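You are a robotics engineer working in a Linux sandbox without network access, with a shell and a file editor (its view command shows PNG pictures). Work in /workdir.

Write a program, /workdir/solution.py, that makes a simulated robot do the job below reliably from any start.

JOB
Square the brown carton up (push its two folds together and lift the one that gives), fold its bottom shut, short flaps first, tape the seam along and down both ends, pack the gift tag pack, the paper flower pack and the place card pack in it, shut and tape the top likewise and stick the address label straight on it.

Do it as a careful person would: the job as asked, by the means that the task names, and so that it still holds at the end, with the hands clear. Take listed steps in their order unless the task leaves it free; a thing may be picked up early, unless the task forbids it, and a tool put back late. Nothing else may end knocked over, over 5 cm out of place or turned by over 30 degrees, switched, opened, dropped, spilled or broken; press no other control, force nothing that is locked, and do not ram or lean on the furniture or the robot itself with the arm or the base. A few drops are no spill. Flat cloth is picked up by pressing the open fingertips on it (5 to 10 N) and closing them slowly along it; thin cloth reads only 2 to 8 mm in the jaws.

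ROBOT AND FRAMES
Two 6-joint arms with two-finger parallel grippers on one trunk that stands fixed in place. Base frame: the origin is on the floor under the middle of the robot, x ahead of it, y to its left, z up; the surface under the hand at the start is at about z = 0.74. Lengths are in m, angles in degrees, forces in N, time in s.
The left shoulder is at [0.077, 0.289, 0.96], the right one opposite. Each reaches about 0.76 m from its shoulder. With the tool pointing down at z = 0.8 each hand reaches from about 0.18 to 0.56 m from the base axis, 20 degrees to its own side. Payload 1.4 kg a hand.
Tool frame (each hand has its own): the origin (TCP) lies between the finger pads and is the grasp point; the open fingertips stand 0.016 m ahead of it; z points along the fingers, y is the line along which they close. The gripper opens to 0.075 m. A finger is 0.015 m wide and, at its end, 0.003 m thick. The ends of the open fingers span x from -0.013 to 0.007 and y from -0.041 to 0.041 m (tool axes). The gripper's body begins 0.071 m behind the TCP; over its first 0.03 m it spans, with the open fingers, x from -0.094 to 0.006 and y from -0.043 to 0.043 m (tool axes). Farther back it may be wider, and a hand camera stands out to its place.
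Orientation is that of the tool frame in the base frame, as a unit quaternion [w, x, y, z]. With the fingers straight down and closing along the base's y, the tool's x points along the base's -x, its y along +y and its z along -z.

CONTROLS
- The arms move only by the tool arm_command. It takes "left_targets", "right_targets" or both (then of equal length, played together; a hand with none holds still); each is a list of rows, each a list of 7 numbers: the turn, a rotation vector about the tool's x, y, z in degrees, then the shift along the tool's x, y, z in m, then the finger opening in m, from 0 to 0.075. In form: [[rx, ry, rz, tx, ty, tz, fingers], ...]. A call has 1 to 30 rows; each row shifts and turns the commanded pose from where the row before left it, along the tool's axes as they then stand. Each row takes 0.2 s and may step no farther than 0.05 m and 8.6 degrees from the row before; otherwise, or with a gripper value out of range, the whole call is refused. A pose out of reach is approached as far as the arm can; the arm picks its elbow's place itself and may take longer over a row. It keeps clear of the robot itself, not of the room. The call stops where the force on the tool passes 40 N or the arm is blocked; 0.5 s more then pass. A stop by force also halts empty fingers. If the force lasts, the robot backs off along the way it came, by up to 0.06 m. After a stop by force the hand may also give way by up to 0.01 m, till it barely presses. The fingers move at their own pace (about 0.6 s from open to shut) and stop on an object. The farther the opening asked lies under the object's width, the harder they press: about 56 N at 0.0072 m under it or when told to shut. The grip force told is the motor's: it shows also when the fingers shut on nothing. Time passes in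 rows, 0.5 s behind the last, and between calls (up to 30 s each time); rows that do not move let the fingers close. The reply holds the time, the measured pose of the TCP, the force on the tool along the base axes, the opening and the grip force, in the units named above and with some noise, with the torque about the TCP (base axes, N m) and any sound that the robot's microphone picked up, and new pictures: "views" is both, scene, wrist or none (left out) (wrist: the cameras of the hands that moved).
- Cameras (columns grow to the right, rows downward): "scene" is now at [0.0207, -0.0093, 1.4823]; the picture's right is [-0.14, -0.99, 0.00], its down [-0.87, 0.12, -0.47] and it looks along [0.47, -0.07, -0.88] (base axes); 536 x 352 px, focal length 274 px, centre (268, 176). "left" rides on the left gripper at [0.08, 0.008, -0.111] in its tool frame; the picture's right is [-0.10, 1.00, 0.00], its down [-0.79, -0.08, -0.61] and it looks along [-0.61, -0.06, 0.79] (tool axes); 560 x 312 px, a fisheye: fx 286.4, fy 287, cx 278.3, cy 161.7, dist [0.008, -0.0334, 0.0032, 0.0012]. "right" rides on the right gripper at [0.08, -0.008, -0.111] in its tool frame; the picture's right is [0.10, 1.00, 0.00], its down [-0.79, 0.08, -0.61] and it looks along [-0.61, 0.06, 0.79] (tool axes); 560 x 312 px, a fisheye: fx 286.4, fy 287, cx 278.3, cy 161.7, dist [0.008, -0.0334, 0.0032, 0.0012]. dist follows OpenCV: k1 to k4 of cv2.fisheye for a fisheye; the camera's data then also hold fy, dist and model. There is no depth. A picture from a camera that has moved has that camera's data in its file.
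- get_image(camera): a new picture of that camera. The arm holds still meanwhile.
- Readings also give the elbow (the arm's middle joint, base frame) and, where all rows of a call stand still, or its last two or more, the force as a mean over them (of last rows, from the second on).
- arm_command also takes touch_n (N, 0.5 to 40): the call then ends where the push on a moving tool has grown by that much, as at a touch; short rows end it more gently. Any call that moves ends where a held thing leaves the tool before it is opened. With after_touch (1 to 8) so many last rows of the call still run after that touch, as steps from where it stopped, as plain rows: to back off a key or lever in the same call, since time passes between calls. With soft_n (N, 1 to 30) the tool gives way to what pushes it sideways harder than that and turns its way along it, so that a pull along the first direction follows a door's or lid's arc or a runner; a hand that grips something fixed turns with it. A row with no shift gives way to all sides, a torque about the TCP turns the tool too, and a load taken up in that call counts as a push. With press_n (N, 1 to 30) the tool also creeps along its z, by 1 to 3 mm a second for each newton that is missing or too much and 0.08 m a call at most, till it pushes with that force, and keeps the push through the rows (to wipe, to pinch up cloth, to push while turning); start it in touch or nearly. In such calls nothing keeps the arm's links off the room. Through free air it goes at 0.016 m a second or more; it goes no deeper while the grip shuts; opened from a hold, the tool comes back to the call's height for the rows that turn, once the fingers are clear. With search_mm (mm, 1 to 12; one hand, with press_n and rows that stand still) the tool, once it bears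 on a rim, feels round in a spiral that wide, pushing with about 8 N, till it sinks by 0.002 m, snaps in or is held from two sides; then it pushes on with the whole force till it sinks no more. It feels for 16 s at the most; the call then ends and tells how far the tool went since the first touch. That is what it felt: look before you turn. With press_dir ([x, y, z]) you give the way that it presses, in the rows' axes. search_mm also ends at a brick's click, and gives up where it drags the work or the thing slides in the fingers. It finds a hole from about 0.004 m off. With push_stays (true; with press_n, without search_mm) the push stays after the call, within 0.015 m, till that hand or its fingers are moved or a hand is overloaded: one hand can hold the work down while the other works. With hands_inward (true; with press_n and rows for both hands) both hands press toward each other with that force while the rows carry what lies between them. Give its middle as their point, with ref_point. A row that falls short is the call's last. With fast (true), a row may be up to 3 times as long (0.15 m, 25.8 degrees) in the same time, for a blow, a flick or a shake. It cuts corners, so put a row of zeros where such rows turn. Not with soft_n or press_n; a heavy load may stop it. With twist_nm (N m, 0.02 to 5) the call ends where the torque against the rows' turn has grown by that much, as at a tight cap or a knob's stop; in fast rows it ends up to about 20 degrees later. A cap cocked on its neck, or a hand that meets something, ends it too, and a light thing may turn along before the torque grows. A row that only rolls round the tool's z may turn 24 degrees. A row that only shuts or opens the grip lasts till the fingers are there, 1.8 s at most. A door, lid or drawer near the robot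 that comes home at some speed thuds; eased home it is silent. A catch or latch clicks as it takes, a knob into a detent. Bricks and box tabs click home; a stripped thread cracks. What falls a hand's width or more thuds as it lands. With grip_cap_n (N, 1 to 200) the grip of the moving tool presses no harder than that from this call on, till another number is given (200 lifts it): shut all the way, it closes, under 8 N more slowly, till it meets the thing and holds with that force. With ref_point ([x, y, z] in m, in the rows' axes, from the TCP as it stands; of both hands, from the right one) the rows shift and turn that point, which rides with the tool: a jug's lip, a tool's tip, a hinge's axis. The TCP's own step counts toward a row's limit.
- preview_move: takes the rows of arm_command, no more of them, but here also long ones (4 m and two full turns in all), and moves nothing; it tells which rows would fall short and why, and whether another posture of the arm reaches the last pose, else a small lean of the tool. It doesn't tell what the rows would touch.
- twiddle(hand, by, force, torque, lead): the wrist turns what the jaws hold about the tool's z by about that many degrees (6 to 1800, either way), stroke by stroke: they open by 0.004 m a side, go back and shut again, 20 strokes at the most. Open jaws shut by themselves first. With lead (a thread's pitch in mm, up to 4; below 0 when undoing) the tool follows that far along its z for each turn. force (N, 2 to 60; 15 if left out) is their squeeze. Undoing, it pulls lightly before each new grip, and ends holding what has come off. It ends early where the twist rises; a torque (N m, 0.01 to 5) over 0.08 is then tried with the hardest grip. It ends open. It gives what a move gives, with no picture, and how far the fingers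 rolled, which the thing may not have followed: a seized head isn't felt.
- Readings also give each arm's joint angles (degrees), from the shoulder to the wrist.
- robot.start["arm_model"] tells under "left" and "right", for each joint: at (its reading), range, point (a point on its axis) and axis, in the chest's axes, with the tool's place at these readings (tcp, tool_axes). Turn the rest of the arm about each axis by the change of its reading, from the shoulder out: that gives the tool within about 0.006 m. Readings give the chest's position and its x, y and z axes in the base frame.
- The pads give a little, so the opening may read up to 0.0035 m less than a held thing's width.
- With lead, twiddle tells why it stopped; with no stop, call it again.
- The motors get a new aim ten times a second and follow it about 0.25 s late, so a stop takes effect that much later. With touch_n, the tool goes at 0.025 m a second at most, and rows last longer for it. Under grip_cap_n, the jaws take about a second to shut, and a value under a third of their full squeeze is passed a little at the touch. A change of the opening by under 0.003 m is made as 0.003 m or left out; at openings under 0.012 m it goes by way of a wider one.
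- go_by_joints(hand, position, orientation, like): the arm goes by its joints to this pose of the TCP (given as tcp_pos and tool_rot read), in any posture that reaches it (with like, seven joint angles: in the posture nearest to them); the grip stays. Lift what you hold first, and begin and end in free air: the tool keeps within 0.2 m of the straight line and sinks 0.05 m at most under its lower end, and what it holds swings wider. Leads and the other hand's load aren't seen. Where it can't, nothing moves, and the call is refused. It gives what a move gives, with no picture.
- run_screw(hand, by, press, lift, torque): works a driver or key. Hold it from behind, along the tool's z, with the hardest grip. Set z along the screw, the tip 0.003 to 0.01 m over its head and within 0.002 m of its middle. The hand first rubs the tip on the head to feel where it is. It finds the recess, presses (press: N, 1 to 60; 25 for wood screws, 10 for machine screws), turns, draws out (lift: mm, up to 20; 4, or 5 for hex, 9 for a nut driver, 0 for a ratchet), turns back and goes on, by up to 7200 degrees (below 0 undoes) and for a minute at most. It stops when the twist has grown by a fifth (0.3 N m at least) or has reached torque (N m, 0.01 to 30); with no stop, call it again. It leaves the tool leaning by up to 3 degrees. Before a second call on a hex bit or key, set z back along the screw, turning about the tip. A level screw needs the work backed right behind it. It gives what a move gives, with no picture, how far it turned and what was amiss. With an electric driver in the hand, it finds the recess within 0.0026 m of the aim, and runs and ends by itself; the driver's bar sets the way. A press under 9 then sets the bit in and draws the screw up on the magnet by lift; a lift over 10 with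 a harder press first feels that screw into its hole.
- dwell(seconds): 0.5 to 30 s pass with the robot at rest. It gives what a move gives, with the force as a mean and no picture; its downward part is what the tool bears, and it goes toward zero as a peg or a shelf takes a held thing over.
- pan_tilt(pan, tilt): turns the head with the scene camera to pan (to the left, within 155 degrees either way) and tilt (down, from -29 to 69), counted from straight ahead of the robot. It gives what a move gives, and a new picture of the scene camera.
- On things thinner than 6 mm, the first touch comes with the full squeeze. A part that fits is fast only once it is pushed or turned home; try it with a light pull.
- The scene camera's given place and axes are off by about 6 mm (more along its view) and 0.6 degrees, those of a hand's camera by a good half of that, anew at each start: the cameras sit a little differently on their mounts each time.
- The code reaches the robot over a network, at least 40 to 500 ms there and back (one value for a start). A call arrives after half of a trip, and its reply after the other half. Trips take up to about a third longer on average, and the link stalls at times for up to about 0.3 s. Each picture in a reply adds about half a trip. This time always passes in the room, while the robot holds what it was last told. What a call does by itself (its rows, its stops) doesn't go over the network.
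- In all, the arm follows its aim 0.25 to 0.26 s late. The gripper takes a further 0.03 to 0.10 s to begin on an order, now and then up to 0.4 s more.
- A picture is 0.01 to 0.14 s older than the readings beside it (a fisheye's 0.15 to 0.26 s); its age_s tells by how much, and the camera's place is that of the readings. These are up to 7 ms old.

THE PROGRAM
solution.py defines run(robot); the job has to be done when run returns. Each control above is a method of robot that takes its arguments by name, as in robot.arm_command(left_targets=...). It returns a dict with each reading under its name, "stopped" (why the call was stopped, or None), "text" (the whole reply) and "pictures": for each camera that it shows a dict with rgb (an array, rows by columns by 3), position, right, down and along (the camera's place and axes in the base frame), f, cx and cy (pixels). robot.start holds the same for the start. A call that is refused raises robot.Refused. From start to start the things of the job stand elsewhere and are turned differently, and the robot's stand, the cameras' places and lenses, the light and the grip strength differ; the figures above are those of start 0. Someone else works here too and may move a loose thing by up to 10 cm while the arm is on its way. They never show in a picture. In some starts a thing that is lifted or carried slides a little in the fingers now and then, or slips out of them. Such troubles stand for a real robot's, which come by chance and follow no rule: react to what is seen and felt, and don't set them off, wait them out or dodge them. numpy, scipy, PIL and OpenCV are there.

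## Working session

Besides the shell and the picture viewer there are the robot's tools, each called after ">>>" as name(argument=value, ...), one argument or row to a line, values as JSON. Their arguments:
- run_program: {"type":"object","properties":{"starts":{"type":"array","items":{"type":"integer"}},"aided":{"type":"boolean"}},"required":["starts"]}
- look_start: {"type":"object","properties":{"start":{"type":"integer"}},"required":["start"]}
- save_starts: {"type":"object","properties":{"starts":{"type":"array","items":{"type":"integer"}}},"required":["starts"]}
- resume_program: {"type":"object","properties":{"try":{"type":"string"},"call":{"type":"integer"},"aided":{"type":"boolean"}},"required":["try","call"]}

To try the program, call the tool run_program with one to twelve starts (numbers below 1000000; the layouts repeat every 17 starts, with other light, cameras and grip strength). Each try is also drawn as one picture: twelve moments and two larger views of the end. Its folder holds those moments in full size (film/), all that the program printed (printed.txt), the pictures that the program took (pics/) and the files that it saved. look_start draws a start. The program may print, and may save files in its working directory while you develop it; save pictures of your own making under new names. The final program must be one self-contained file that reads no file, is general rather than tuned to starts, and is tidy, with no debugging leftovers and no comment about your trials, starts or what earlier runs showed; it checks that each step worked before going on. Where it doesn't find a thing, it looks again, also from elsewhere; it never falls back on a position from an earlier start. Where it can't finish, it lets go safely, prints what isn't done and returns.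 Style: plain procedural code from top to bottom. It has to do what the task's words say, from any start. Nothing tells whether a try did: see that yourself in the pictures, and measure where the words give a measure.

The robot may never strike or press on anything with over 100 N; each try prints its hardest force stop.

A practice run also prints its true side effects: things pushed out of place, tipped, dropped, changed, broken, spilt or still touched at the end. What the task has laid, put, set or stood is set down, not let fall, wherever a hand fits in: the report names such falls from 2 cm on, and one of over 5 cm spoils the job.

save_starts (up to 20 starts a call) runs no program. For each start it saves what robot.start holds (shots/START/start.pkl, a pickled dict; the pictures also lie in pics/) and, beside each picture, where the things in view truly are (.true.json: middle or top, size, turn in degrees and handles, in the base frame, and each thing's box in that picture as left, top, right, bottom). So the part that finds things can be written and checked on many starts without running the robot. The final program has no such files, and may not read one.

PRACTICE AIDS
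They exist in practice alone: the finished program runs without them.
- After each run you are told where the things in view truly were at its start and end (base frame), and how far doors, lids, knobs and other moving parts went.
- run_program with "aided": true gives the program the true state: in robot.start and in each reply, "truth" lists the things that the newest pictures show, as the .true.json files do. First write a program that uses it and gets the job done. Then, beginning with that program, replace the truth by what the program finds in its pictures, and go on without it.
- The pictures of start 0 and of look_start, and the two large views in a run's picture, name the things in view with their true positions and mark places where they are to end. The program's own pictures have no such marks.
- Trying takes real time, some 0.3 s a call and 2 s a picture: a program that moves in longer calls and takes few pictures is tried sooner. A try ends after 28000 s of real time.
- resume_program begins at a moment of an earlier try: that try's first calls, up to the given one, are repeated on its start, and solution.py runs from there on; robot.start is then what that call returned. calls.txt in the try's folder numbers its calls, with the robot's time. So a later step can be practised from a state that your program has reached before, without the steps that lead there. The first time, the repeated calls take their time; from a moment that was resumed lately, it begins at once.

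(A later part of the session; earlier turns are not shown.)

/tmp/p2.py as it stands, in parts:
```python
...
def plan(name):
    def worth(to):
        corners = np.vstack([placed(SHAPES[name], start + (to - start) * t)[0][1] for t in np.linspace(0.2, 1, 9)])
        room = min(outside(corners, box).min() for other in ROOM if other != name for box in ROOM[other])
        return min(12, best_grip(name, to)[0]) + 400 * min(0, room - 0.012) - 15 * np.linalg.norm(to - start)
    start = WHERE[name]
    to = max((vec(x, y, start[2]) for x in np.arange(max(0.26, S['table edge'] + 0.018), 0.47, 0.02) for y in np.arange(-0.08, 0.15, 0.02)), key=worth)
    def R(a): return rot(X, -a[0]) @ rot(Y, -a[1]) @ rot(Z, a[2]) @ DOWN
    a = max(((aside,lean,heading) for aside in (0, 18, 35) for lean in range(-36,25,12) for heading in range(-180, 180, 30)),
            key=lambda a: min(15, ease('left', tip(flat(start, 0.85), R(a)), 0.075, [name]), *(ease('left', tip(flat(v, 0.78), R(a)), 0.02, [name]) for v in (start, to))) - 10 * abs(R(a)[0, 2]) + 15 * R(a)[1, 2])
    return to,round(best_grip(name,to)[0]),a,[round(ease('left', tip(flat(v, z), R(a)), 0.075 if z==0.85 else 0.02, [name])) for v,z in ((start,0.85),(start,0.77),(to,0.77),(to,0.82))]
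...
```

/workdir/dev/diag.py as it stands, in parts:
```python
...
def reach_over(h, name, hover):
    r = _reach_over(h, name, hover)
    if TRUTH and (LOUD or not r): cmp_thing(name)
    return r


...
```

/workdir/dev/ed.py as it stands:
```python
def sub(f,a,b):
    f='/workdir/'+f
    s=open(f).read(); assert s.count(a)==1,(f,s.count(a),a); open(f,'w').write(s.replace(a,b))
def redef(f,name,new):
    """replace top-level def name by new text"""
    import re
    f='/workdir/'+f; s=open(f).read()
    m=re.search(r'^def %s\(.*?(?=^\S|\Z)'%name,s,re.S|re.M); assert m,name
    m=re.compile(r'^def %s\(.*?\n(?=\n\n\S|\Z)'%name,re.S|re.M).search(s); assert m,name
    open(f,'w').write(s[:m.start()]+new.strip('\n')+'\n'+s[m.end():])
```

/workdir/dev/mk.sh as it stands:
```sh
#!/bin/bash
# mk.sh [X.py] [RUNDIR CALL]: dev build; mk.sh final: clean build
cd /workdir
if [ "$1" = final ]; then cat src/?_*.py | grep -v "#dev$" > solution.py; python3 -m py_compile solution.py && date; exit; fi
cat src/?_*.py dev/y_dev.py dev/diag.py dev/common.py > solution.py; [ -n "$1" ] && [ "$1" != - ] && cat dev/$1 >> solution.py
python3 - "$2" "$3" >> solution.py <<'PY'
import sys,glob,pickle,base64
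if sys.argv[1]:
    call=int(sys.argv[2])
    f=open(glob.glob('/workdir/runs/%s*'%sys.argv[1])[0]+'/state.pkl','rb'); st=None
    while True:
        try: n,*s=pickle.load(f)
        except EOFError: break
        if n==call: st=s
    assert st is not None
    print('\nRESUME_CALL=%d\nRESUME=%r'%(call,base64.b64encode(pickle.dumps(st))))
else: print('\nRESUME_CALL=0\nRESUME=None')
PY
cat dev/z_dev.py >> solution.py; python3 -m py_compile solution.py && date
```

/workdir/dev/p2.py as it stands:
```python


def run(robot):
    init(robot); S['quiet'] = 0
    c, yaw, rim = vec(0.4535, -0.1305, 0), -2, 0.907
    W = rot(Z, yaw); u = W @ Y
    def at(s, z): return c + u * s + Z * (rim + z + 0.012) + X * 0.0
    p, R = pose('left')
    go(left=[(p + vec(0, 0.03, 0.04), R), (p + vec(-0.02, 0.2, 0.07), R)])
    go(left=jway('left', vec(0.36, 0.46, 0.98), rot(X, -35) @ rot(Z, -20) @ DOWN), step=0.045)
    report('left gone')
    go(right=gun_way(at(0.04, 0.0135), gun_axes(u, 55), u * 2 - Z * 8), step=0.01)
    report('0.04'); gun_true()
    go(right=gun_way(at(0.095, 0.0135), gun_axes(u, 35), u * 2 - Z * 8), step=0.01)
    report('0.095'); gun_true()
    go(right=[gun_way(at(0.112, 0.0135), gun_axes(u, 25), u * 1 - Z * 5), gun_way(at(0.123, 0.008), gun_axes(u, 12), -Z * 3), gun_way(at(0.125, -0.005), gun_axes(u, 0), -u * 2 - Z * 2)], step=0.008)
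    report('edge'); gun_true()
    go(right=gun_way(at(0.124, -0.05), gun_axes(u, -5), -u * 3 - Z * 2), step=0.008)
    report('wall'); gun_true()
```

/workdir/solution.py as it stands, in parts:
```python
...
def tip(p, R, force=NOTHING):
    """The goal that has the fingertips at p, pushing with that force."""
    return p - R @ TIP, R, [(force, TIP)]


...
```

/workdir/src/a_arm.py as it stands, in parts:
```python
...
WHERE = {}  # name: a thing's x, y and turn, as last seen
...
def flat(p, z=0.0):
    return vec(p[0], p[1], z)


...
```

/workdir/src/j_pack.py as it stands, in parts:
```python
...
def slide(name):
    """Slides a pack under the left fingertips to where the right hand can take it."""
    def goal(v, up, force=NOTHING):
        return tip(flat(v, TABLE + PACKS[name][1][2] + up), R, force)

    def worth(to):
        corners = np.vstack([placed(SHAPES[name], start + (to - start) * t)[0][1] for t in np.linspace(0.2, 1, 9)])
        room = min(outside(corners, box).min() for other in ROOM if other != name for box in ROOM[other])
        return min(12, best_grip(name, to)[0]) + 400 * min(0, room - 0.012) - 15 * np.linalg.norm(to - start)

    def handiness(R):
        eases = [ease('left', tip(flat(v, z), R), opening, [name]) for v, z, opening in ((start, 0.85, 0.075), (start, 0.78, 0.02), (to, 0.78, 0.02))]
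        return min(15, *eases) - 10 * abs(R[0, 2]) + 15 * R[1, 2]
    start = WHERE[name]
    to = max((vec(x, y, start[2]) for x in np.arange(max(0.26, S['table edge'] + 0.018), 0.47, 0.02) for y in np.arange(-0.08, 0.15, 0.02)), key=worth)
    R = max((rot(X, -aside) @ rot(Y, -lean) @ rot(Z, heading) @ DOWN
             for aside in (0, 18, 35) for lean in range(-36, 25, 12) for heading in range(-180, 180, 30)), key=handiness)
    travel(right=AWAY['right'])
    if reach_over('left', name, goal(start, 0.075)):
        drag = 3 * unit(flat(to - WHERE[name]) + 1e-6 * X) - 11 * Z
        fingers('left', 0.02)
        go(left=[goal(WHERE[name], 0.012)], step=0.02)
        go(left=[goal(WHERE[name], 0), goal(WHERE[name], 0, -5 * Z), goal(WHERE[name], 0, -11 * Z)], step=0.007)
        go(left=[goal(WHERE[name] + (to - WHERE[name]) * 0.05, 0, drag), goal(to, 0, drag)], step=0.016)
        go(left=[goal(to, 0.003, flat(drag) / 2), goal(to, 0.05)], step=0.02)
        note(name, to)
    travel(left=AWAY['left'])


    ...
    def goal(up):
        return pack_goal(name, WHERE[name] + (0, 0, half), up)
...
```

```bash
cd /workdir && python3 - <<'EOF'
exec(open('dev/ed.py').read())
sub('src/j_pack.py',"for v, z, opening in ((start, 0.85, 0.075), (start, 0.78, 0.02), (to, 0.78, 0.02))]","for v, z, opening in ((over, 0.85, 0.075), (start, 0.78, 0.02), (to, 0.78, 0.02))]")
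sub('src/j_pack.py',"""    start = WHERE[name]
    to = max(""","""    start = WHERE[name]
    over = start + X * max(0, 0.24 - start[0])
    to = max(""")
sub('src/j_pack.py',"reach_over('left', name, goal(start, 0.075))","reach_over('left', name, goal(over, 0.075))")
s=open('/tmp/p2.py').read()
s=s.replace("tip(flat(start, 0.85), R(a))","tip(flat(start+X*max(0,0.24-start[0]), 0.85), R(a))")
open('/tmp/p2.py','w').write(s)
EOF
python3 /tmp/p2.py | grep -E "^(8|15) "; dev/mk.sh -; cp -r src bak/src085
```

```text
8 [ 0.43 -0.21] gi [0.22 0.04] -5->[0.26 0.02] 18 (0, -24, 60) [18, 18, 19, 18] | pa [0.21 0.16] -11->[0.26 0.  ] 32 (0, -24, 60) [10, 30, 17, 17] | pl 24/12
15 [ 0.43 -0.21] gi [0.22 0.12] -34->[0.28 0.02] 22 (0, -12, -90) [-3, 22, 7, 18] | pa [0.2  0.26] -40->[0.3  0.06] 16 (0, -24, 60) [-1, 20, 23, 15] | pl [0.34 0.15] -11->[0.3  0.12] 13 (0, 0, -120) [33, 33, 35, 41]
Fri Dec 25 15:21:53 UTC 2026
```

>>> run_program(
  starts=[32,1,10,2,5,9,12,14],
  aided=true,
)

```text
start 32: the program ran to its end; ended at 915 s after 489 calls; force stops 0; side effects: none; picture: runs/086_start32/film.png
truly, at the start (base frame, m): brown carton middle [0.317, -0.05, 0.742], turned -90.0 degrees; gift tag pack middle [0.215, 0.121, 0.752], turned 43.0 degrees; brown carton inside top [0.277, -0.05, 0.818], turned -90.0 degrees; paper flower pack middle [0.201, 0.261, 0.757], turned -1.0 degrees; place card pack middle [0.339, 0.147, 0.755], turned 9.0 degrees; address label middle [0.444, 0.2, 0.815], turned -90.0 degrees; label feeder middle [0.477, 0.2, 0.777], turned -90.0 degrees; brown carton left bottom flap middle [0.237, -0.015, 0.748], turned to 0.0 degrees (shut 90.0, open 0.0); brown carton left wall middle [0.317, -0.015, 0.748], turned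 to 2.0 degrees (shut 90.0, open 0.0); brown carton front bottom flap middle [0.233, -0.05, 0.742], turned to 0.0 degrees (shut 90.0, open 0.0); brown carton left top flap middle [0.397, -0.015, 0.748], turned to 0.0 degrees (shut 90.0, open 0.0); brown carton front top flap middle [0.401, -0.05, 0.742], turned to 0.0 degrees (shut 90.0, open 0.0); brown carton back bottom flap middle [0.233, -0.2, 0.751], turned to 0.0 degrees (shut 90.0, open 0.0); brown carton back wall middle [0.317, -0.2, 0.751], turned to 178.0 degrees (shut 90.0, open 0.0); brown carton back top flap middle [0.401, -0.2, 0.751], turned to 0.0 degrees (shut 90.0, open 0.0); carton leaflet middle [0.677, -0.1, 0.873], turned -90.0 degrees
truly, at the end (base frame, m): brown carton middle [0.507, -0.156, 0.787], turned -85.0 degrees; brown carton inside top [0.431, -0.162, 0.748], turned -85.0 degrees; address label middle [0.401, -0.166, 0.835], turned -174.0 degrees; blue tape gun middle [0.355, -0.415, 0.769], turned 0.0 degrees; brown carton right wall middle [0.44, -0.276, 0.787], turned to 87.4 degrees (shut 90.0, open 0.0)
truly, parts that move: brown carton left bottom flap turns from 90 (shut) to 0 (open) degrees: 0 at the start, 0 to 152.9 on the way, 89.7 at the end; brown carton left wall turns from 90 (shut) to 0 (open) degrees: 2 at the start, 2 to 135 on the way, 87.4 at the end; brown carton front bottom flap turns from 90 (shut) to 0 (open) degrees: 0 at the start, -23.5 to 90.3 on the way, 90.2 at the end; brown carton left top flap turns from 90 (shut) to 0 (open) degrees: 0 at the start, -47.5 to 152.7 on the way, 91.1 at the end; brown carton front top flap turns from 90 (shut) to 0 (open) degrees: 0 at the start, -22.4 to 90.3 on the way, 90.3 at the end; brown carton back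 bottom flap turns from 90 (shut) to 0 (open) degrees: 0 at the start, -30.9 to 90.3 on the way, 90.1 at the end; brown carton back wall turns from 90 (shut) to 0 (open) degrees: 178 at the start, 45 to 178 on the way, 92.6 at the end; brown carton back top flap turns from 90 (shut) to 0 (open) degrees: 0 at the start, -28.5 to 90.3 on the way, 90.2 at the end
#42 find #42 find #54 layi #74 easi #88 squa  [ 2 -4] 0 sh2 [ 41 -20  -2]
#101 stan  [ 2 -2] -0 sh-3 [ 43 -16  -1]
depth 0.050 height 0.003 #129 fold 
#159 tapi #186 turn #216 tapi #230 tipp  [1 0] -0 sh-3 [ 33 -20  -4]
#252 stan  [2 1] -0 sh-3 [ 41 -21   0]
#268 spre set 2 seen [35. -1.] -90 (0.77, np.float64(0.47)) [33, -1, 19] -89.0 0 #291 pack 
set 3 seen [-31.  -5.] -91 (0.73, np.float64(0.68)) [-32, -2, 24] -92.0 0 #314 pack 
#318 place  err [ 3 -1] 0.3 [0.7  0.63] [ 0.381  0.132 17.308]
set 3 seen [-24.  -1.] -1 (0.63, np.float64(0.69)) [-28, 0, 56] -1.0 0 #342 pack 
#346 look depth 0.050 height 0.003 #366 fold 
#396 tapi #414 turn #444 tapi label 0.00 label 0.86 #473 stic #473  [-31.   3.   2.] -174.0 0 [0.835, 0.835] carton -85.0 []
#485 putt #489 taki The job is done.

start 1: the program ran to its end; ended at 944 s after 487 calls; force stops 0; side effects: none; picture: runs/086_start1/film.png
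truly, at the start (base frame, m): brown carton middle [0.417, -0.05, 0.742], turned -90.0 degrees; gift tag pack middle [0.326, 0.119, 0.752], turned 93.0 degrees; brown carton inside top [0.377, -0.05, 0.818], turned -90.0 degrees; paper flower pack middle [0.307, 0.288, 0.757], turned 103.0 degrees; place card pack middle [0.431, 0.183, 0.755], turned -134.0 degrees; address label middle [0.544, 0.2, 0.815], turned -90.0 degrees; brown carton left bottom flap middle [0.337, -0.015, 0.748], turned to 0.0 degrees (shut 90.0, open 0.0); brown carton front bottom flap middle [0.333, -0.05, 0.742], turned to 0.0 degrees (shut 90.0, open 0.0); brown carton left wall middle [0.417, -0.015, 0.748], turned to 2.0 degrees (shut 90.0, open 0.0); brown carton back bottom flap middle [0.333, -0.2, 0.751], turned to 0.0 degrees (shut 90.0, open 0.0); brown carton back wall middle [0.417, -0.2, 0.751], turned to 178.0 degrees (shut 90.0, open 0.0); brown carton left top flap middle [0.497, -0.015, 0.748], turned to 0.0 degrees (shut 90.0, open 0.0); brown carton front top flap middle [0.501, -0.05, 0.742], turned to 0.0 degrees (shut 90.0, open 0.0); label feeder middle [0.577, 0.2, 0.777], turned -90.0 degrees; brown carton back top flap middle [0.501, -0.2, 0.751], turned to 0.0 degrees (shut 90.0, open 0.0)
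truly, at the end (base frame, m): brown carton middle [0.509, -0.165, 0.787], turned -87.0 degrees; address label middle [0.404, -0.172, 0.835], turned -178.0 degrees; blue tape gun middle [0.455, -0.414, 0.769], turned -1.0 degrees; brown carton right wall middle [0.438, -0.28, 0.787], turned to 89.6 degrees (shut 90.0, open 0.0); brown carton right top flap middle [0.436, -0.242, 0.828], turned to 91.0 degrees (shut 90.0, open 0.0)
truly, parts that move: brown carton left bottom flap turns from 90 (shut) to 0 (open) degrees: 0 at the start, -0.1 to 152.8 on the way, 89.7 at the end; brown carton front bottom flap turns from 90 (shut) to 0 (open) degrees: 0 at the start, -19.9 to 90.4 on the way, 90.3 at the end; brown carton left wall turns from 90 (shut) to 0 (open) degrees: 2 at the start, 2 to 135 on the way, 89.6 at the end; brown carton back bottom flap turns from 90 (shut) to 0 (open) degrees: 0 at the start, -37.5 to 90.4 on the way, 90.1 at the end; brown carton back wall turns from 90 (shut) to 0 (open) degrees: 178 at the start, 45 to 178 on the way, 90.4 at the end; brown carton left top flap turns from 90 (shut) to 0 (open) degrees: 0 at the start, -45.3 to 152 on the way, 90.8 at the end; brown carton front top flap turns from 90 (shut) to 0 (open) degrees: 0 at the start, -23.6 to 90.4 on the way, 90.3 at the end; brown carton back top flap turns from 90 (shut) to 0 (open) degrees: 0 at the start, -37.4 to 90.4 on the way, 90.3 at the end
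#41 find #41 find Trouble in laying the tape gun ready: stopped in row 5 (right hand): the held thing left the tool; the commanded pose is now the measured one
   at #48 t88 [('park_gun', 1451), ('move_gun', 1444), ('lay_gun', 1391)]
#70 layi #90 easi #104 squa  [ 5 -3] -0 sh2 [ 43 -19  -2]
#117 stan  [ 4 -2] 0 sh0 [ 43 -16  -2]
depth 0.055 height 0.003 #145 fold 
#175 tapi #193 turn #223 tapi #233 tip_over (12, 0.49) [ 4 -1] -0 sh-0 [ 44 -21  -1]
#233 tipp  [ 4 -1] -0 sh-0 [ 44 -21  -1]
#246 stan  [ 7 -3] 1 sh-0 [ 42 -21   0]
#262 spre set -2 seen [39. -3.] -91 (0.88, np.float64(0.5)) [38, 3, 19] -92.0 0 #285 pack 
set 6 seen [-26.  -4.] -91 (0.93, np.float64(0.79)) [-27, 2, 24] -92.0 0 #308 pack 
set -0 seen [-20.  -1.] 0 (0.64, np.float64(0.89)) [-25, 5, 56] 179.0 0 #331 pack 
#335 look depth 0.054 height 0.003 #355 fold 
#385 tapi #412 turn #442 tapi label 0.00 label 0.95 #471 stic #471  [-34.   2.   2.] -178.0 0 [0.834, 0.835] carton -87.0 []
#483 putt #487 taki The job is done.

start 10: the program ran to its end; ended at 975 s after 493 calls; force stops 0; side effects: none; picture: runs/086_start10/film.png
truly, at the start (base frame, m): brown carton middle [0.458, -0.274, 0.742], turned -79.0 degrees; gift tag pack middle [0.345, -0.056, 0.752], turned -29.0 degrees; brown carton inside top [0.419, -0.282, 0.818], turned -79.0 degrees; paper flower pack middle [0.305, 0.096, 0.757], turned 27.0 degrees; place card pack middle [0.433, 0.087, 0.755], turned -105.0 degrees; address label middle [0.572, 0.095, 0.815], turned -84.0 degrees; brown carton left bottom flap middle [0.373, -0.255, 0.748], turned to 0.0 degrees (shut 90.0, open 0.0); brown carton front bottom flap middle [0.375, -0.29, 0.742], turned to 0.0 degrees (shut 90.0, open 0.0); brown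 carton left wall middle [0.451, -0.24, 0.748], turned to 2.0 degrees (shut 90.0, open 0.0); brown carton back bottom flap middle [0.404, -0.437, 0.751], turned to 0.0 degrees (shut 90.0, open 0.0); brown carton back wall middle [0.486, -0.421, 0.751], turned to 178.0 degrees (shut 90.0, open 0.0); brown carton left top flap middle [0.529, -0.224, 0.748], turned to 0.0 degrees (shut 90.0, open 0.0); brown carton front top flap middle [0.54, -0.258, 0.742], turned to 0.0 degrees (shut 90.0, open 0.0); brown carton back top flap middle [0.569, -0.405, 0.751], turned to 0.0 degrees (shut 90.0, open 0.0)
truly, at the end (base frame, m): brown carton middle [0.5, -0.167, 0.787], turned -89.0 degrees; brown carton inside top [0.423, -0.169, 0.748], turned -89.0 degrees; address label middle [0.387, -0.18, 0.835], turned -180.0 degrees; brown carton right wall middle [0.426, -0.284, 0.787], turned to 87.4 degrees (shut 90.0, open 0.0); brown carton right top flap middle [0.423, -0.246, 0.829], turned to 90.1 degrees (shut 90.0, open 0.0)
truly, parts that move: brown carton left bottom flap turns from 90 (shut) to 0 (open) degrees: 0 at the start, 0 to 153 on the way, 89.7 at the end; brown carton front bottom flap turns from 90 (shut) to 0 (open) degrees: 0 at the start, -24.7 to 90.3 on the way, 90 at the end; brown carton left wall turns from 90 (shut) to 0 (open) degrees: 2 at the start, 2 to 135 on the way, 87.4 at the end; brown carton back bottom flap turns from 90 (shut) to 0 (open) degrees: 0 at the start, -27.4 to 90.3 on the way, 90 at the end; brown carton back wall turns from 90 (shut) to 0 (open) degrees: 178 at the start, 45 to 178 on the way, 92.6 at the end; brown carton left top flap turns from 90 (shut) to 0 (open) degrees: 0 at the start, -43.2 to 152.3 on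 the way, 90.6 at the end; brown carton front top flap turns from 90 (shut) to 0 (open) degrees: 0 at the start, -22.9 to 90.3 on the way, 90.3 at the end; brown carton back top flap turns from 90 (shut) to 0 (open) degrees: 0 at the start, -27 to 90.3 on the way, 90.2 at the end
#41 find #41 find #53 layi #73 easi #87 squa  [0 3] -1 sh2 [ 44 -29   1]
#100 stan  [ 1 -2] -0 sh-1 [ 44 -24   0]
depth 0.051 height 0.001 #128 fold 
tape [ 8 10 17] #162 tapi #180 turn tape [-20 -10   4] #214 tapi #233 tipp  [-1  5] 0 sh-3 [ 41 -26  -2]
#246 stan  [1 0] -0 sh-3 [ 44 -26   1]
has_moved False ('carton', 0.26, 0.26)
#262 spre Trouble in packing the gift tag pack: stopped in row 6 (right hand): the held thing left the tool; the commanded pose is now the measured one
   at #270 t545 [('pack', 1786), ('put_in', 1749), ('travel', 402)]
set 3 seen [42.  2.] -89 (0.88, np.float64(0.6)) [43, 2, 19] 91.0 0 #297 pack thud 
set 1 seen [-29.   0.] -89 (0.93, np.float64(0.7)) [-27, -1, 24] -89.0 0 #310 pack 
set 0 seen [-21.  -1.] 1 (0.64, np.float64(0.8)) [-19, -1, 56] -179.0 0 #333 pack 
#337 look depth 0.053 height 0.001 #357 fold 
tape [-100   50   75] #392 tapi #410 turn tape [-100   39   49] #445 tapi label 0.00 #452 feeder err [-1  4] 0.1 [0.79 0.46] [0.604 0.102 6.057]
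label 0.94 #477 stic #477  [-35.  -4.   2.] -180.0 0 [0.835, 0.836] carton -89.0 []
#489 putt #493 taki The job is done.

start 2: the program ran to its end; ended at 1196 s after 631 calls; force stops 0; side effects: none; picture: runs/086_start2/film.png
truly, at the start (base frame, m): brown carton middle [0.396, -0.132, 0.742], turned -94.0 degrees; gift tag pack middle [0.262, 0.032, 0.752], turned 57.0 degrees; brown carton inside top [0.357, -0.129, 0.818], turned -94.0 degrees; paper flower pack middle [0.288, 0.159, 0.757], turned -113.0 degrees; place card pack middle [0.409, 0.145, 0.755], turned 158.0 degrees; address label middle [0.524, 0.096, 0.815], turned -92.0 degrees; brown carton front bottom flap middle [0.313, -0.125, 0.742], turned to 0.0 degrees (shut 90.0, open 0.0); brown carton back bottom flap middle [0.302, -0.275, 0.751], turned to 0.0 degrees (shut 90.0, open 0.0); brown carton left bottom flap middle [0.319, -0.091, 0.748], turned to 0.0 degrees (shut 90.0, open 0.0); brown carton back wall middle [0.385, -0.281, 0.751], turned to 178.0 degrees (shut 90.0, open 0.0); brown carton left wall middle [0.399, -0.097, 0.748], turned to 2.0 degrees (shut 90.0, open 0.0); label feeder middle [0.557, 0.095, 0.777], turned -92.0 degrees; brown carton front top flap middle [0.48, -0.138, 0.742], turned to 0.0 degrees (shut 90.0, open 0.0); brown carton left top flap middle [0.479, -0.102, 0.748], turned to 0.0 degrees (shut 90.0, open 0.0); brown carton back top flap middle [0.469, -0.287, 0.751], turned to 0.0 degrees (shut 90.0, open 0.0); blue tape gun middle [0.397, -0.48, 0.769], turned 3.0 degrees
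truly, at the end (base frame, m): brown carton middle [0.506, -0.162, 0.787], turned -86.0 degrees; brown carton inside top [0.429, -0.168, 0.748], turned -86.0 degrees; address label middle [0.39, -0.17, 0.835], turned -161.0 degrees; blue tape gun middle [0.394, -0.483, 0.769], turned 5.0 degrees; brown carton right wall middle [0.438, -0.281, 0.787], turned to 89.0 degrees (shut 90.0, open 0.0); brown carton right top flap middle [0.434, -0.243, 0.829], turned to 90.0 degrees (shut 90.0, open 0.0)
truly, parts that move: brown carton front bottom flap turns from 90 (shut) to 0 (open) degrees: 0 at the start, -25 to 90.3 on the way, 90.2 at the end; brown carton back bottom flap turns from 90 (shut) to 0 (open) degrees: 0 at the start, -28.6 to 90.3 on the way, 90 at the end; brown carton left bottom flap turns from 90 (shut) to 0 (open) degrees: 0 at the start, 0 to 151.7 on the way, 89.7 at the end; brown carton back wall turns from 90 (shut) to 0 (open) degrees: 178 at the start, 45.6 to 178 on the way, 91 at the end; brown carton left wall turns from 90 (shut) to 0 (open) degrees: 2 at the start, 2 to 134.4 on the way, 89 at the end; brown carton front top flap turns from 90 (shut) to 0 (open) degrees: 0 at the start, -22.8 to 90.3 on the way, 90.2 at the end; brown carton left top flap turns from 90 (shut) to 0 (open) degrees: 0 at the start, -46 to 145.7 on the way, 89.9 at the end; brown carton back top flap turns from 90 (shut) to 0 (open) degrees: 0 at the start, -29.6 to 90.3 on the way, 90.2 at the end
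#42 find #42 find #54 layi #74 easi #88 squa  [ 2 -1] 0 sh1 [ 41 -19  -5]
#101 stan  [4 1] -0 sh-1 [ 43 -16   0]
depth 0.051 height 0.002 #129 fold 
#159 half_is_taped (5, 0.58) [1 0] -0 sh-1 [ 44 -16   6]
tape [ 1  2 15] tape [ 1  2 21] Trouble in taping one half of the bottom: stopped in row 15 (right hand): the held thing left the tool; the commanded pose is now the measured one
   at #172 t344 [('tape_right_half', 1541), ('lay_strip', 1487), ('swing_gun', 1341)]
tape [-1  0 26] tape [-1  2 26] #235 tapi thud #253 turn Trouble in taping the other half of the bottom: stopped in row 18 (right hand): the held thing left the tool; the commanded pose is now the measured one
   at #275 t536 [('tape_right_half', 1541), ('lay_strip', 1505), ('swing_gun', 1341)]
#284 insist (8, 0.57) [1 0] 0 sh-1 [ 44 -16   8]
tape [-100   23   33] #309 tapi #332 tipp  [ 2 -1] -0 sh-1 [ 36 -21  -3]
#354 stan  [3 0] -0 sh-1 [ 41 -21   0]
#370 spre set 2 seen [40.  1.] -91 (0.81, np.float64(0.56)) [40, 1, 19] -91.0 0 #383 pack 
set 2 seen [-29.   1.] -91 (0.89, np.float64(0.71)) [-28, 0, 24] 89.0 0 #406 pack 
set 2 seen [-22.   1.] 0 (0.65, np.float64(0.76)) [-23, 0, 56] 179.0 0 #429 pack 
#433 look depth 0.049 height 0.001 #453 fold 
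Trouble in taping one half of the top: stopped in row 17 (right hand): the held thing left the tool; the commanded pose is now the measured one
   at #475 t921 [('tape_right_half', 1541), ('lay_strip', 1505), ('swing_gun', 1341)]
tape [-100 -100   47] #508 tapi #526 turn Trouble in taping the other half of the top: stopped in row 7 (right hand): the held thing left the tool; the commanded pose is now the measured one
   at #547 t1047 [('tape_right_half', 1541), ('lay_strip', 1504), ('roll', 1475)]
#555 insist (8, 0.61) [2 1] 0 sh-1 [ 43 -17   4]
tape [-100   34   44] #578 tapi thud label 0.00 #587 feeder err [ 1 -2] -17.8 [0.64 0.28] [  0.558   0.093 -19.791]
label 0.86 #615 stic #615  [-41.   3.   2.] -161.0 0 [0.835, 0.835] carton -86.0 []
#627 putt #631 taki The job is done.

start 5: the program ran to its end; ended at 374 s after 250 calls; force stops 0; side effects: none; picture: runs/086_start5/film.png
truly, at the start (base frame, m): gift tag pack middle [0.342, 0.095, 0.752], turned 160.0 degrees; brown carton inside top [0.417, -0.123, 0.818], turned -90.0 degrees; paper flower pack middle [0.344, 0.216, 0.757], turned -131.0 degrees; place card pack middle [0.457, 0.116, 0.755], turned 68.0 degrees; address label middle [0.575, 0.132, 0.815], turned -57.0 degrees; brown carton back bottom flap middle [0.373, -0.273, 0.751], turned to 0.0 degrees (shut 90.0, open 0.0); brown carton front bottom flap middle [0.373, -0.124, 0.742], turned to 0.0 degrees (shut 90.0, open 0.0); brown carton left bottom flap middle [0.376, -0.088, 0.748], turned to 0.0 degrees (shut 90.0, open 0.0); brown carton back wall middle [0.457, -0.273, 0.751], turned to 178.0 degrees (shut 90.0, open 0.0); brown carton left wall middle [0.456, -0.088, 0.748], turned to 2.0 degrees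 (shut 90.0, open 0.0); brown carton back top flap middle [0.54, -0.273, 0.751], turned to 0.0 degrees (shut 90.0, open 0.0); brown carton front top flap middle [0.54, -0.123, 0.742], turned to 0.0 degrees (shut 90.0, open 0.0); brown carton left top flap middle [0.536, -0.088, 0.748], turned to 0.0 degrees (shut 90.0, open 0.0); label feeder middle [0.603, 0.15, 0.777], turned -57.0 degrees; blue tape gun middle [0.439, -0.541, 0.769], turned -2.0 degrees; carton leaflet middle [0.778, -0.216, 0.873], turned -89.0 degrees
truly, at the end (base frame, m): gift tag pack middle [0.342, 0.095, 0.752], turned 160.0 degrees; brown carton inside top [0.417, -0.123, 0.818], turned -90.0 degrees; paper flower pack middle [0.344, 0.216, 0.757], turned -131.0 degrees; place card pack middle [0.457, 0.116, 0.755], turned 68.0 degrees; address label middle [0.575, 0.132, 0.815], turned -57.0 degrees; blue tape gun middle [0.439, -0.541, 0.769], turned -2.0 degrees; brown carton right bottom flap middle [0.377, -0.309, 0.744], turned to -0.0 degrees (shut 90.0, open 0.0); brown carton back bottom flap middle [0.373, -0.273, 0.751], turned to 0.0 degrees (shut 90.0, open 0.0)
truly, parts that move: brown carton back bottom flap turns from 90 (shut) to 0 (open) degrees: 0 at the start, 0 to 0 on the way, 0 at the end; brown carton front bottom flap turns from 90 (shut) to 0 (open) degrees: 0 at the start, 0 to 0 on the way, 0 at the end; brown carton left bottom flap turns from 90 (shut) to 0 (open) degrees: 0 at the start, 0 to 0 on the way, 0 at the end; brown carton back wall turns from 90 (shut) to 0 (open) degrees: 178 at the start, 178 to 178 on the way, 178 at the end; brown carton left wall turns from 90 (shut) to 0 (open) degrees: 2 at the start, 2 to 2 on the way, 2 at the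 end; brown carton back top flap turns from 90 (shut) to 0 (open) degrees: 0 at the start, 0 to 0 on the way, 0 at the end; brown carton front top flap turns from 90 (shut) to 0 (open) degrees: 0 at the start, 0 to 0 on the way, 0 at the end; brown carton left top flap turns from 90 (shut) to 0 (open) degrees: 0 at the start, 0 to 0 on the way, 0 at the end
Trouble in finding the things: the flat carton has moved
   at #42 t72 [('calibrate', 871)]
Trouble in finding the things: the flat carton has moved
   at #98 t161 [('calibrate', 871)]
Trouble in finding the things: the flat carton has moved
   at #166 t259 [('calibrate', 871)]
Trouble in finding the things: the flat carton has moved
   at #246 t367 [('calibrate', 871)]
#250 taki Not done: finding the things; finding the packs; laying the tape gun ready; easing the creases; squaring the carton; standing it bottom up; folding the bottom shut; taping one half of the bottom; turning the carton round for the bottom; taping the other half of the bottom; tipping the carton over; standing it on its bottom; spreading the top flaps; packing the gift tag pack; packing the paper flower pack; packing the place card pack; looking the packed carton over; folding the top shut; taping one half of the top; turning the carton round for the top; taping the other half of the top; sticking the label on; putting the tape gun back.

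start 9: the program ran to its end; ended at 922 s after 460 calls; force stops 0; side effects: none; picture: runs/086_start9/film.png
truly, at the start (base frame, m): brown carton middle [0.499, -0.193, 0.742], turned -118.0 degrees; gift tag pack middle [0.366, -0.004, 0.752], turned -171.0 degrees; brown carton inside top [0.464, -0.175, 0.818], turned -118.0 degrees; paper flower pack middle [0.404, 0.136, 0.757], turned -117.0 degrees; place card pack middle [0.512, 0.03, 0.755], turned -94.0 degrees; address label middle [0.621, 0.046, 0.815], turned -59.0 degrees; brown carton back bottom flap middle [0.355, -0.287, 0.751], turned to 0.0 degrees (shut 90.0, open 0.0); brown carton front bottom flap middle [0.425, -0.154, 0.742], turned to 0.0 degrees (shut 90.0, open 0.0); brown carton right bottom flap middle [0.342, -0.32, 0.744], turned to -0.0 degrees (shut 90.0, open 0.0); brown carton left bottom flap middle [0.445, -0.125, 0.748], turned to 0.0 degrees (shut 90.0, open 0.0); brown carton back wall middle [0.429, -0.326, 0.751], turned to 178.0 degrees (shut 90.0, open 0.0); brown carton left wall middle [0.515, -0.162, 0.748], turned to 2.0 degrees (shut 90.0, open 0.0); brown carton back top flap middle [0.503, -0.365, 0.751], turned to 0.0 degrees (shut 90.0, open 0.0); brown carton front top flap middle [0.573, -0.232, 0.742], turned to 0.0 degrees (shut 90.0, open 0.0); brown carton left top flap middle [0.586, -0.199, 0.748], turned to 0.0 degrees (shut 90.0, open 0.0)
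truly, at the end (base frame, m): brown carton middle [0.519, -0.165, 0.787], turned -85.0 degrees; brown carton inside top [0.443, -0.173, 0.748], turned -85.0 degrees; address label middle [0.418, -0.185, 0.835], turned -177.0 degrees; brown carton right wall middle [0.453, -0.284, 0.787], turned to 89.8 degrees (shut 90.0, open 0.0)
truly, parts that move: brown carton back bottom flap turns from 90 (shut) to 0 (open) degrees: 0 at the start, -33 to 90.4 on the way, 90 at the end; brown carton front bottom flap turns from 90 (shut) to 0 (open) degrees: 0 at the start, -22.8 to 90.4 on the way, 90.3 at the end; brown carton right bottom flap turns from 90 (shut) to 0 (open) degrees: -0 at the start, -0 to 150.8 on the way, 89.7 at the end; brown carton left bottom flap turns from 90 (shut) to 0 (open) degrees: 0 at the start, -0.1 to 152.7 on the way, 89.7 at the end; brown carton back wall turns from 90 (shut) to 0 (open) degrees: 178 at the start, 45 to 178 on the way, 90.2 at the end; brown carton left wall turns from 90 (shut) to 0 (open) degrees: 2 at the start, 2 to 135 on the way, 89.8 at the end; brown carton back top flap turns from 90 (shut) to 0 (open) degrees: 0 at the start, -31.4 to 90.4 on the way, 90.3 at the end; brown carton front top flap turns from 90 (shut) to 0 (open) degrees: 0 at the start, -22.6 to 90.4 on the way, 90.3 at the end
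#42 find #42 find #54 layi #74 easi #88 squa thud  [ 4 -4] -0 sh2 [ 45 -22  -3]
#101 stan  [ 5 -2] -1 sh1 [ 43 -17  -2]
depth 0.052 height 0.003 #130 fold 
#160 tapi #178 turn #208 tapi #218 tipp  [ 2 -1] -0 sh-0 [ 43 -23  -2]
#231 stan  [5 0] -0 sh-0 [ 43 -23   0]
#247 spre set 2 seen [43.  0.] -89 (0.84, np.float64(0.51)) [41, 2, 19] 91.0 0 #260 pack 
set 2 seen [-27.   2.] -91 (0.86, np.float64(0.86)) [-29, 3, 24] 89.0 0 #283 pack 
#297 place  err [4 0] -0.9 [0.77 0.77] [  0.404   0.034 -93.869]
set 2 seen [-19.  -1.] 1 (0.66, np.float64(0.89)) [-20, 0, 56] -179.0 0 #310 pack 
#314 look depth 0.050 height 0.003 #334 fold 
#364 tapi #382 turn #412 tapi label 0.00 label 0.95 #444 stic #444  [-30.  -4.   2.] -177.0 0 [0.834, 0.836] carton -85.0 []
#456 putt #460 taki The job is done.

start 12: the program ran to its end; ended at 331 s after 140 calls; force stops 0; side effects: order carton back bottom is still touched; order gun is still touched; picture: runs/086_start12/film.png
truly, at the start (base frame, m): brown carton middle [0.435, -0.229, 0.742], turned -81.0 degrees; gift tag pack middle [0.375, -0.003, 0.752], turned -114.0 degrees; brown carton inside top [0.396, -0.235, 0.818], turned -81.0 degrees; paper flower pack middle [0.361, 0.122, 0.757], turned -82.0 degrees; place card pack middle [0.498, 0.031, 0.755], turned 55.0 degrees; address label middle [0.627, 0.054, 0.815], turned -67.0 degrees; brown carton left bottom flap middle [0.351, -0.207, 0.748], turned to 0.0 degrees (shut 90.0, open 0.0); brown carton front bottom flap middle [0.352, -0.242, 0.742], turned to 0.0 degrees (shut 90.0, open 0.0); brown carton left wall middle [0.43, -0.194, 0.748], turned to 2.0 degrees (shut 90.0, open 0.0); brown carton back bottom flap middle [0.376,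 -0.39, 0.751], turned to 0.0 degrees (shut 90.0, open 0.0); brown carton back wall middle [0.459, -0.377, 0.751], turned to 178.0 degrees (shut 90.0, open 0.0); brown carton left top flap middle [0.509, -0.182, 0.748], turned to 0.0 degrees (shut 90.0, open 0.0); brown carton front top flap middle [0.518, -0.216, 0.742], turned to 0.0 degrees (shut 90.0, open 0.0); brown carton back top flap middle [0.542, -0.364, 0.751], turned to 0.0 degrees (shut 90.0, open 0.0); blue tape gun middle [0.494, -0.563, 0.769], turned 7.0 degrees
truly, at the end (base frame, m): brown carton middle [0.351, -0.208, 0.861], turned -88.0 degrees; gift tag pack middle [0.375, -0.003, 0.752], turned -114.0 degrees; brown carton inside top [0.428, -0.205, 0.901], turned -88.0 degrees; paper flower pack middle [0.361, 0.122, 0.757], turned -82.0 degrees; place card pack middle [0.498, 0.031, 0.755], turned 55.0 degrees; address label middle [0.627, 0.054, 0.815], turned -67.0 degrees; brown carton left bottom flap middle [0.424, -0.133, 0.903], turned to 90.1 degrees (shut 90.0, open 0.0); blue tape gun middle [0.414, -0.285, 1.052], turned 137.0 degrees; brown carton back bottom flap middle [0.472, -0.208, 0.927], turned to 58.5 degrees (shut 90.0, open 0.0); brown carton front bottom flap middle [0.389, -0.206, 0.91], turned to 86.1 degrees (shut 90.0, open 0.0); brown carton left wall middle [0.424, -0.095, 0.861], turned to 88.2 degrees (shut 90.0, open 0.0); brown carton back wall middle [0.505, -0.207, 0.861], turned to 91.8 degrees (shut 90.0, open 0.0); brown carton right bottom flap middle [0.432, -0.281, 0.902], turned to 91.9 degrees (shut 90.0, open 0.0); brown carton left top flap middle [0.424, -0.095, 0.782], turned to -0.0 degrees (shut 90.0, open 0.0); brown carton front top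 flap middle [0.352, -0.208, 0.778], turned to 0.7 degrees (shut 90.0, open 0.0); label feeder middle [0.657, 0.067, 0.777], turned -67.0 degrees
truly, parts that move: brown carton left bottom flap turns from 90 (shut) to 0 (open) degrees: 0 at the start, 0 to 150.4 on the way, 90.1 at the end; brown carton front bottom flap turns from 90 (shut) to 0 (open) degrees: 0 at the start, -24.2 to 90.3 on the way, 86.1 at the end; brown carton left wall turns from 90 (shut) to 0 (open) degrees: 2 at the start, 2 to 135 on the way, 88.2 at the end; brown carton back bottom flap turns from 90 (shut) to 0 (open) degrees: 0 at the start, -31.1 to 90.4 on the way, 58.5 at the end; brown carton back wall turns from 90 (shut) to 0 (open) degrees: 178 at the start, 45 to 178 on the way, 91.8 at the end; brown carton left top flap turns from 90 (shut) to 0 (open) degrees: 0 at the start, 0 to 0 on the way, -0 at the end; brown carton front top flap turns from 90 (shut) to 0 (open) degrees: 0 at the start, -2 to 3.6 on the way, 0.7 at the end; brown carton back top flap turns from 90 (shut) to 0 (open) degrees: 0 at the start, 0 to 2.2 on the way, 1 at the end
#42 find #42 find #54 layi #66 easi #80 squa  [5 3] 0 sh2 [ 45 -26   9]
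#93 stan  [5 0] -0 sh3 [ 42 -21  -1]
depth 0.051 height 0.001 #122 fold 
Trouble in taping one half of the bottom: stopped in row 7 (right hand): the arm was blocked; the commanded pose is now the measured one
   at #133 t310 [('tape_right_half', 1541), ('lay_strip', 1488), ('steer', 1480), ('roll', 1475)]
Trouble in taping one half of the bottom: stopped in row 8 (right hand): the arm was blocked; the commanded pose is now the measured one
   at #134 t313 [('clear_hands', 1904)]
Trouble in taping one half of the bottom: stopped in row 8 (right hand): the arm was blocked; the commanded pose is now the measured one
   at #135 t316 [('clear_hands', 1904)]
Trouble in taping one half of the bottom: stopped in row 8 (right hand): the arm was blocked; the commanded pose is now the measured one
   at #136 t319 [('clear_hands', 1904)]
Trouble in taking the hands away: stopped in row 8 (right hand): the arm was blocked; the commanded pose is now the measured one
   at #137 t322 [('withdraw', 1944), ('clear_hands', 1904)]
Trouble in taking the hands away: stopped in row 8 (right hand): the arm was blocked; the commanded pose is now the measured one
   at #138 t325 [('clear_hands', 1904)]
Trouble in taking the hands away: stopped in row 8 (right hand): the arm was blocked; the commanded pose is now the measured one
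   at #139 t328 [('clear_hands', 1904)]
Trouble in taking the hands away: stopped in row 8 (right hand): the arm was blocked; the commanded pose is now the measured one
   at #140 t331 [('clear_hands', 1904)]
Not done: taping one half of the bottom; turning the carton round for the bottom; taping the other half of the bottom; tipping the carton over; standing it on its bottom; spreading the top flaps; packing the gift tag pack; packing the paper flower pack; packing the place card pack; looking the packed carton over; folding the top shut; taping one half of the top; turning the carton round for the top; taping the other half of the top; sticking the label on; putting the tape gun back.

start 14: the program ran to its end; ended at 1024 s after 450 calls; force stops 0; side effects: none; picture: runs/086_start14/film.png
truly, at the start (base frame, m): brown carton middle [0.453, -0.186, 0.742], turned -78.0 degrees; gift tag pack middle [0.315, -0.049, 0.752], turned -176.0 degrees; brown carton inside top [0.414, -0.194, 0.818], turned -78.0 degrees; paper flower pack middle [0.328, 0.126, 0.757], turned -53.0 degrees; place card pack middle [0.436, 0.097, 0.755], turned -104.0 degrees; address label middle [0.532, 0.058, 0.815], turned -79.0 degrees; brown carton left bottom flap middle [0.367, -0.168, 0.748], turned to 0.0 degrees (shut 90.0, open 0.0); brown carton front bottom flap middle [0.371, -0.204, 0.742], turned to 0.0 degrees (shut 90.0, open 0.0); brown carton left wall middle [0.446, -0.152, 0.748], turned to 2.0 degrees (shut 90.0, open 0.0); brown carton back bottom flap middle [0.402, -0.35, 0.751], turned to 0.0 degrees (shut 90.0, open 0.0); brown carton left top flap middle [0.524, -0.135, 0.748], turned to 0.0 degrees (shut 90.0, open 0.0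); brown carton front top flap middle [0.535, -0.169, 0.742], turned to 0.0 degrees (shut 90.0, open 0.0); brown carton back wall middle [0.484, -0.333, 0.751], turned to 178.0 degrees (shut 90.0, open 0.0); brown carton back top flap middle [0.566, -0.315, 0.751], turned to 0.0 degrees (shut 90.0, open 0.0); label feeder middle [0.564, 0.064, 0.777], turned -79.0 degrees
truly, at the end (base frame, m): brown carton middle [0.507, -0.16, 0.787], turned -85.0 degrees; brown carton inside top [0.43, -0.167, 0.748], turned -85.0 degrees; address label middle [0.397, -0.17, 0.835], turned -175.0 degrees; blue tape gun middle [0.448, -0.572, 0.769], turned 0.0 degrees; brown carton right wall middle [0.439, -0.28, 0.787], turned to 88.3 degrees (shut 90.0, open 0.0); brown carton right top flap middle [0.435, -0.242, 0.829], turned to 90.0 degrees (shut 90.0, open 0.0)
truly, parts that move: brown carton left bottom flap turns from 90 (shut) to 0 (open) degrees: 0 at the start, 0 to 152 on the way, 89.8 at the end; brown carton front bottom flap turns from 90 (shut) to 0 (open) degrees: 0 at the start, -23.8 to 90.4 on the way, 90.2 at the end; brown carton left wall turns from 90 (shut) to 0 (open) degrees: 2 at the start, 2 to 135 on the way, 88.3 at the end; brown carton back bottom flap turns from 90 (shut) to 0 (open) degrees: 0 at the start, -28.7 to 90.4 on the way, 90 at the end; brown carton left top flap turns from 90 (shut) to 0 (open) degrees: 0 at the start, -46.5 to 148.9 on the way, 89.9 at the end; brown carton front top flap turns from 90 (shut) to 0 (open) degrees: 0 at the start, -23.7 to 90.3 on the way, 90.2 at the end; brown carton back wall turns from 90 (shut) to 0 (open) degrees: 178 at the start, 45 to 178 on the way, 91.7 at the end; brown carton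 back top flap turns from 90 (shut) to 0 (open) degrees: 0 at the start, -28.6 to 90.3 on the way, 90.2 at the end
#41 find #41 find #53 layi #73 easi #87 squa  [ 4 -1] -0 sh2 [ 45 -21   4]
#100 stan  [ 4 -1] 0 sh0 [ 44 -21  -1]
depth 0.052 height 0.002 #128 fold 
#158 tapi #176 turn #206 tapi #225 tipp  [4 4] 0 sh-2 [ 43 -26  -1]
#238 stan  [4 0] 0 sh-2 [ 43 -26   0]
#254 spre set 2 seen [40. -2.] -89 (0.88, np.float64(0.63)) [36, -4, 19] 90.0 0 #267 pack 
set 2 seen [-26.   2.] -90 (0.9, np.float64(0.74)) [-29, 3, 23] -91.0 3 #280 pack 
set 2 seen [-23.  -4.] -1 (0.62, np.float64(0.85)) [-25, -3, 55] 179.0 3 #303 pack 
#307 look depth 0.050 height 0.002 #327 fold 
#357 tapi #375 turn #405 tapi label 0.00 label 1.00 #434 stic #434  [-36.   2.   2.] -175.0 0 [0.835, 0.836] carton -85.0 []
#446 putt #450 taki The job is done.
```

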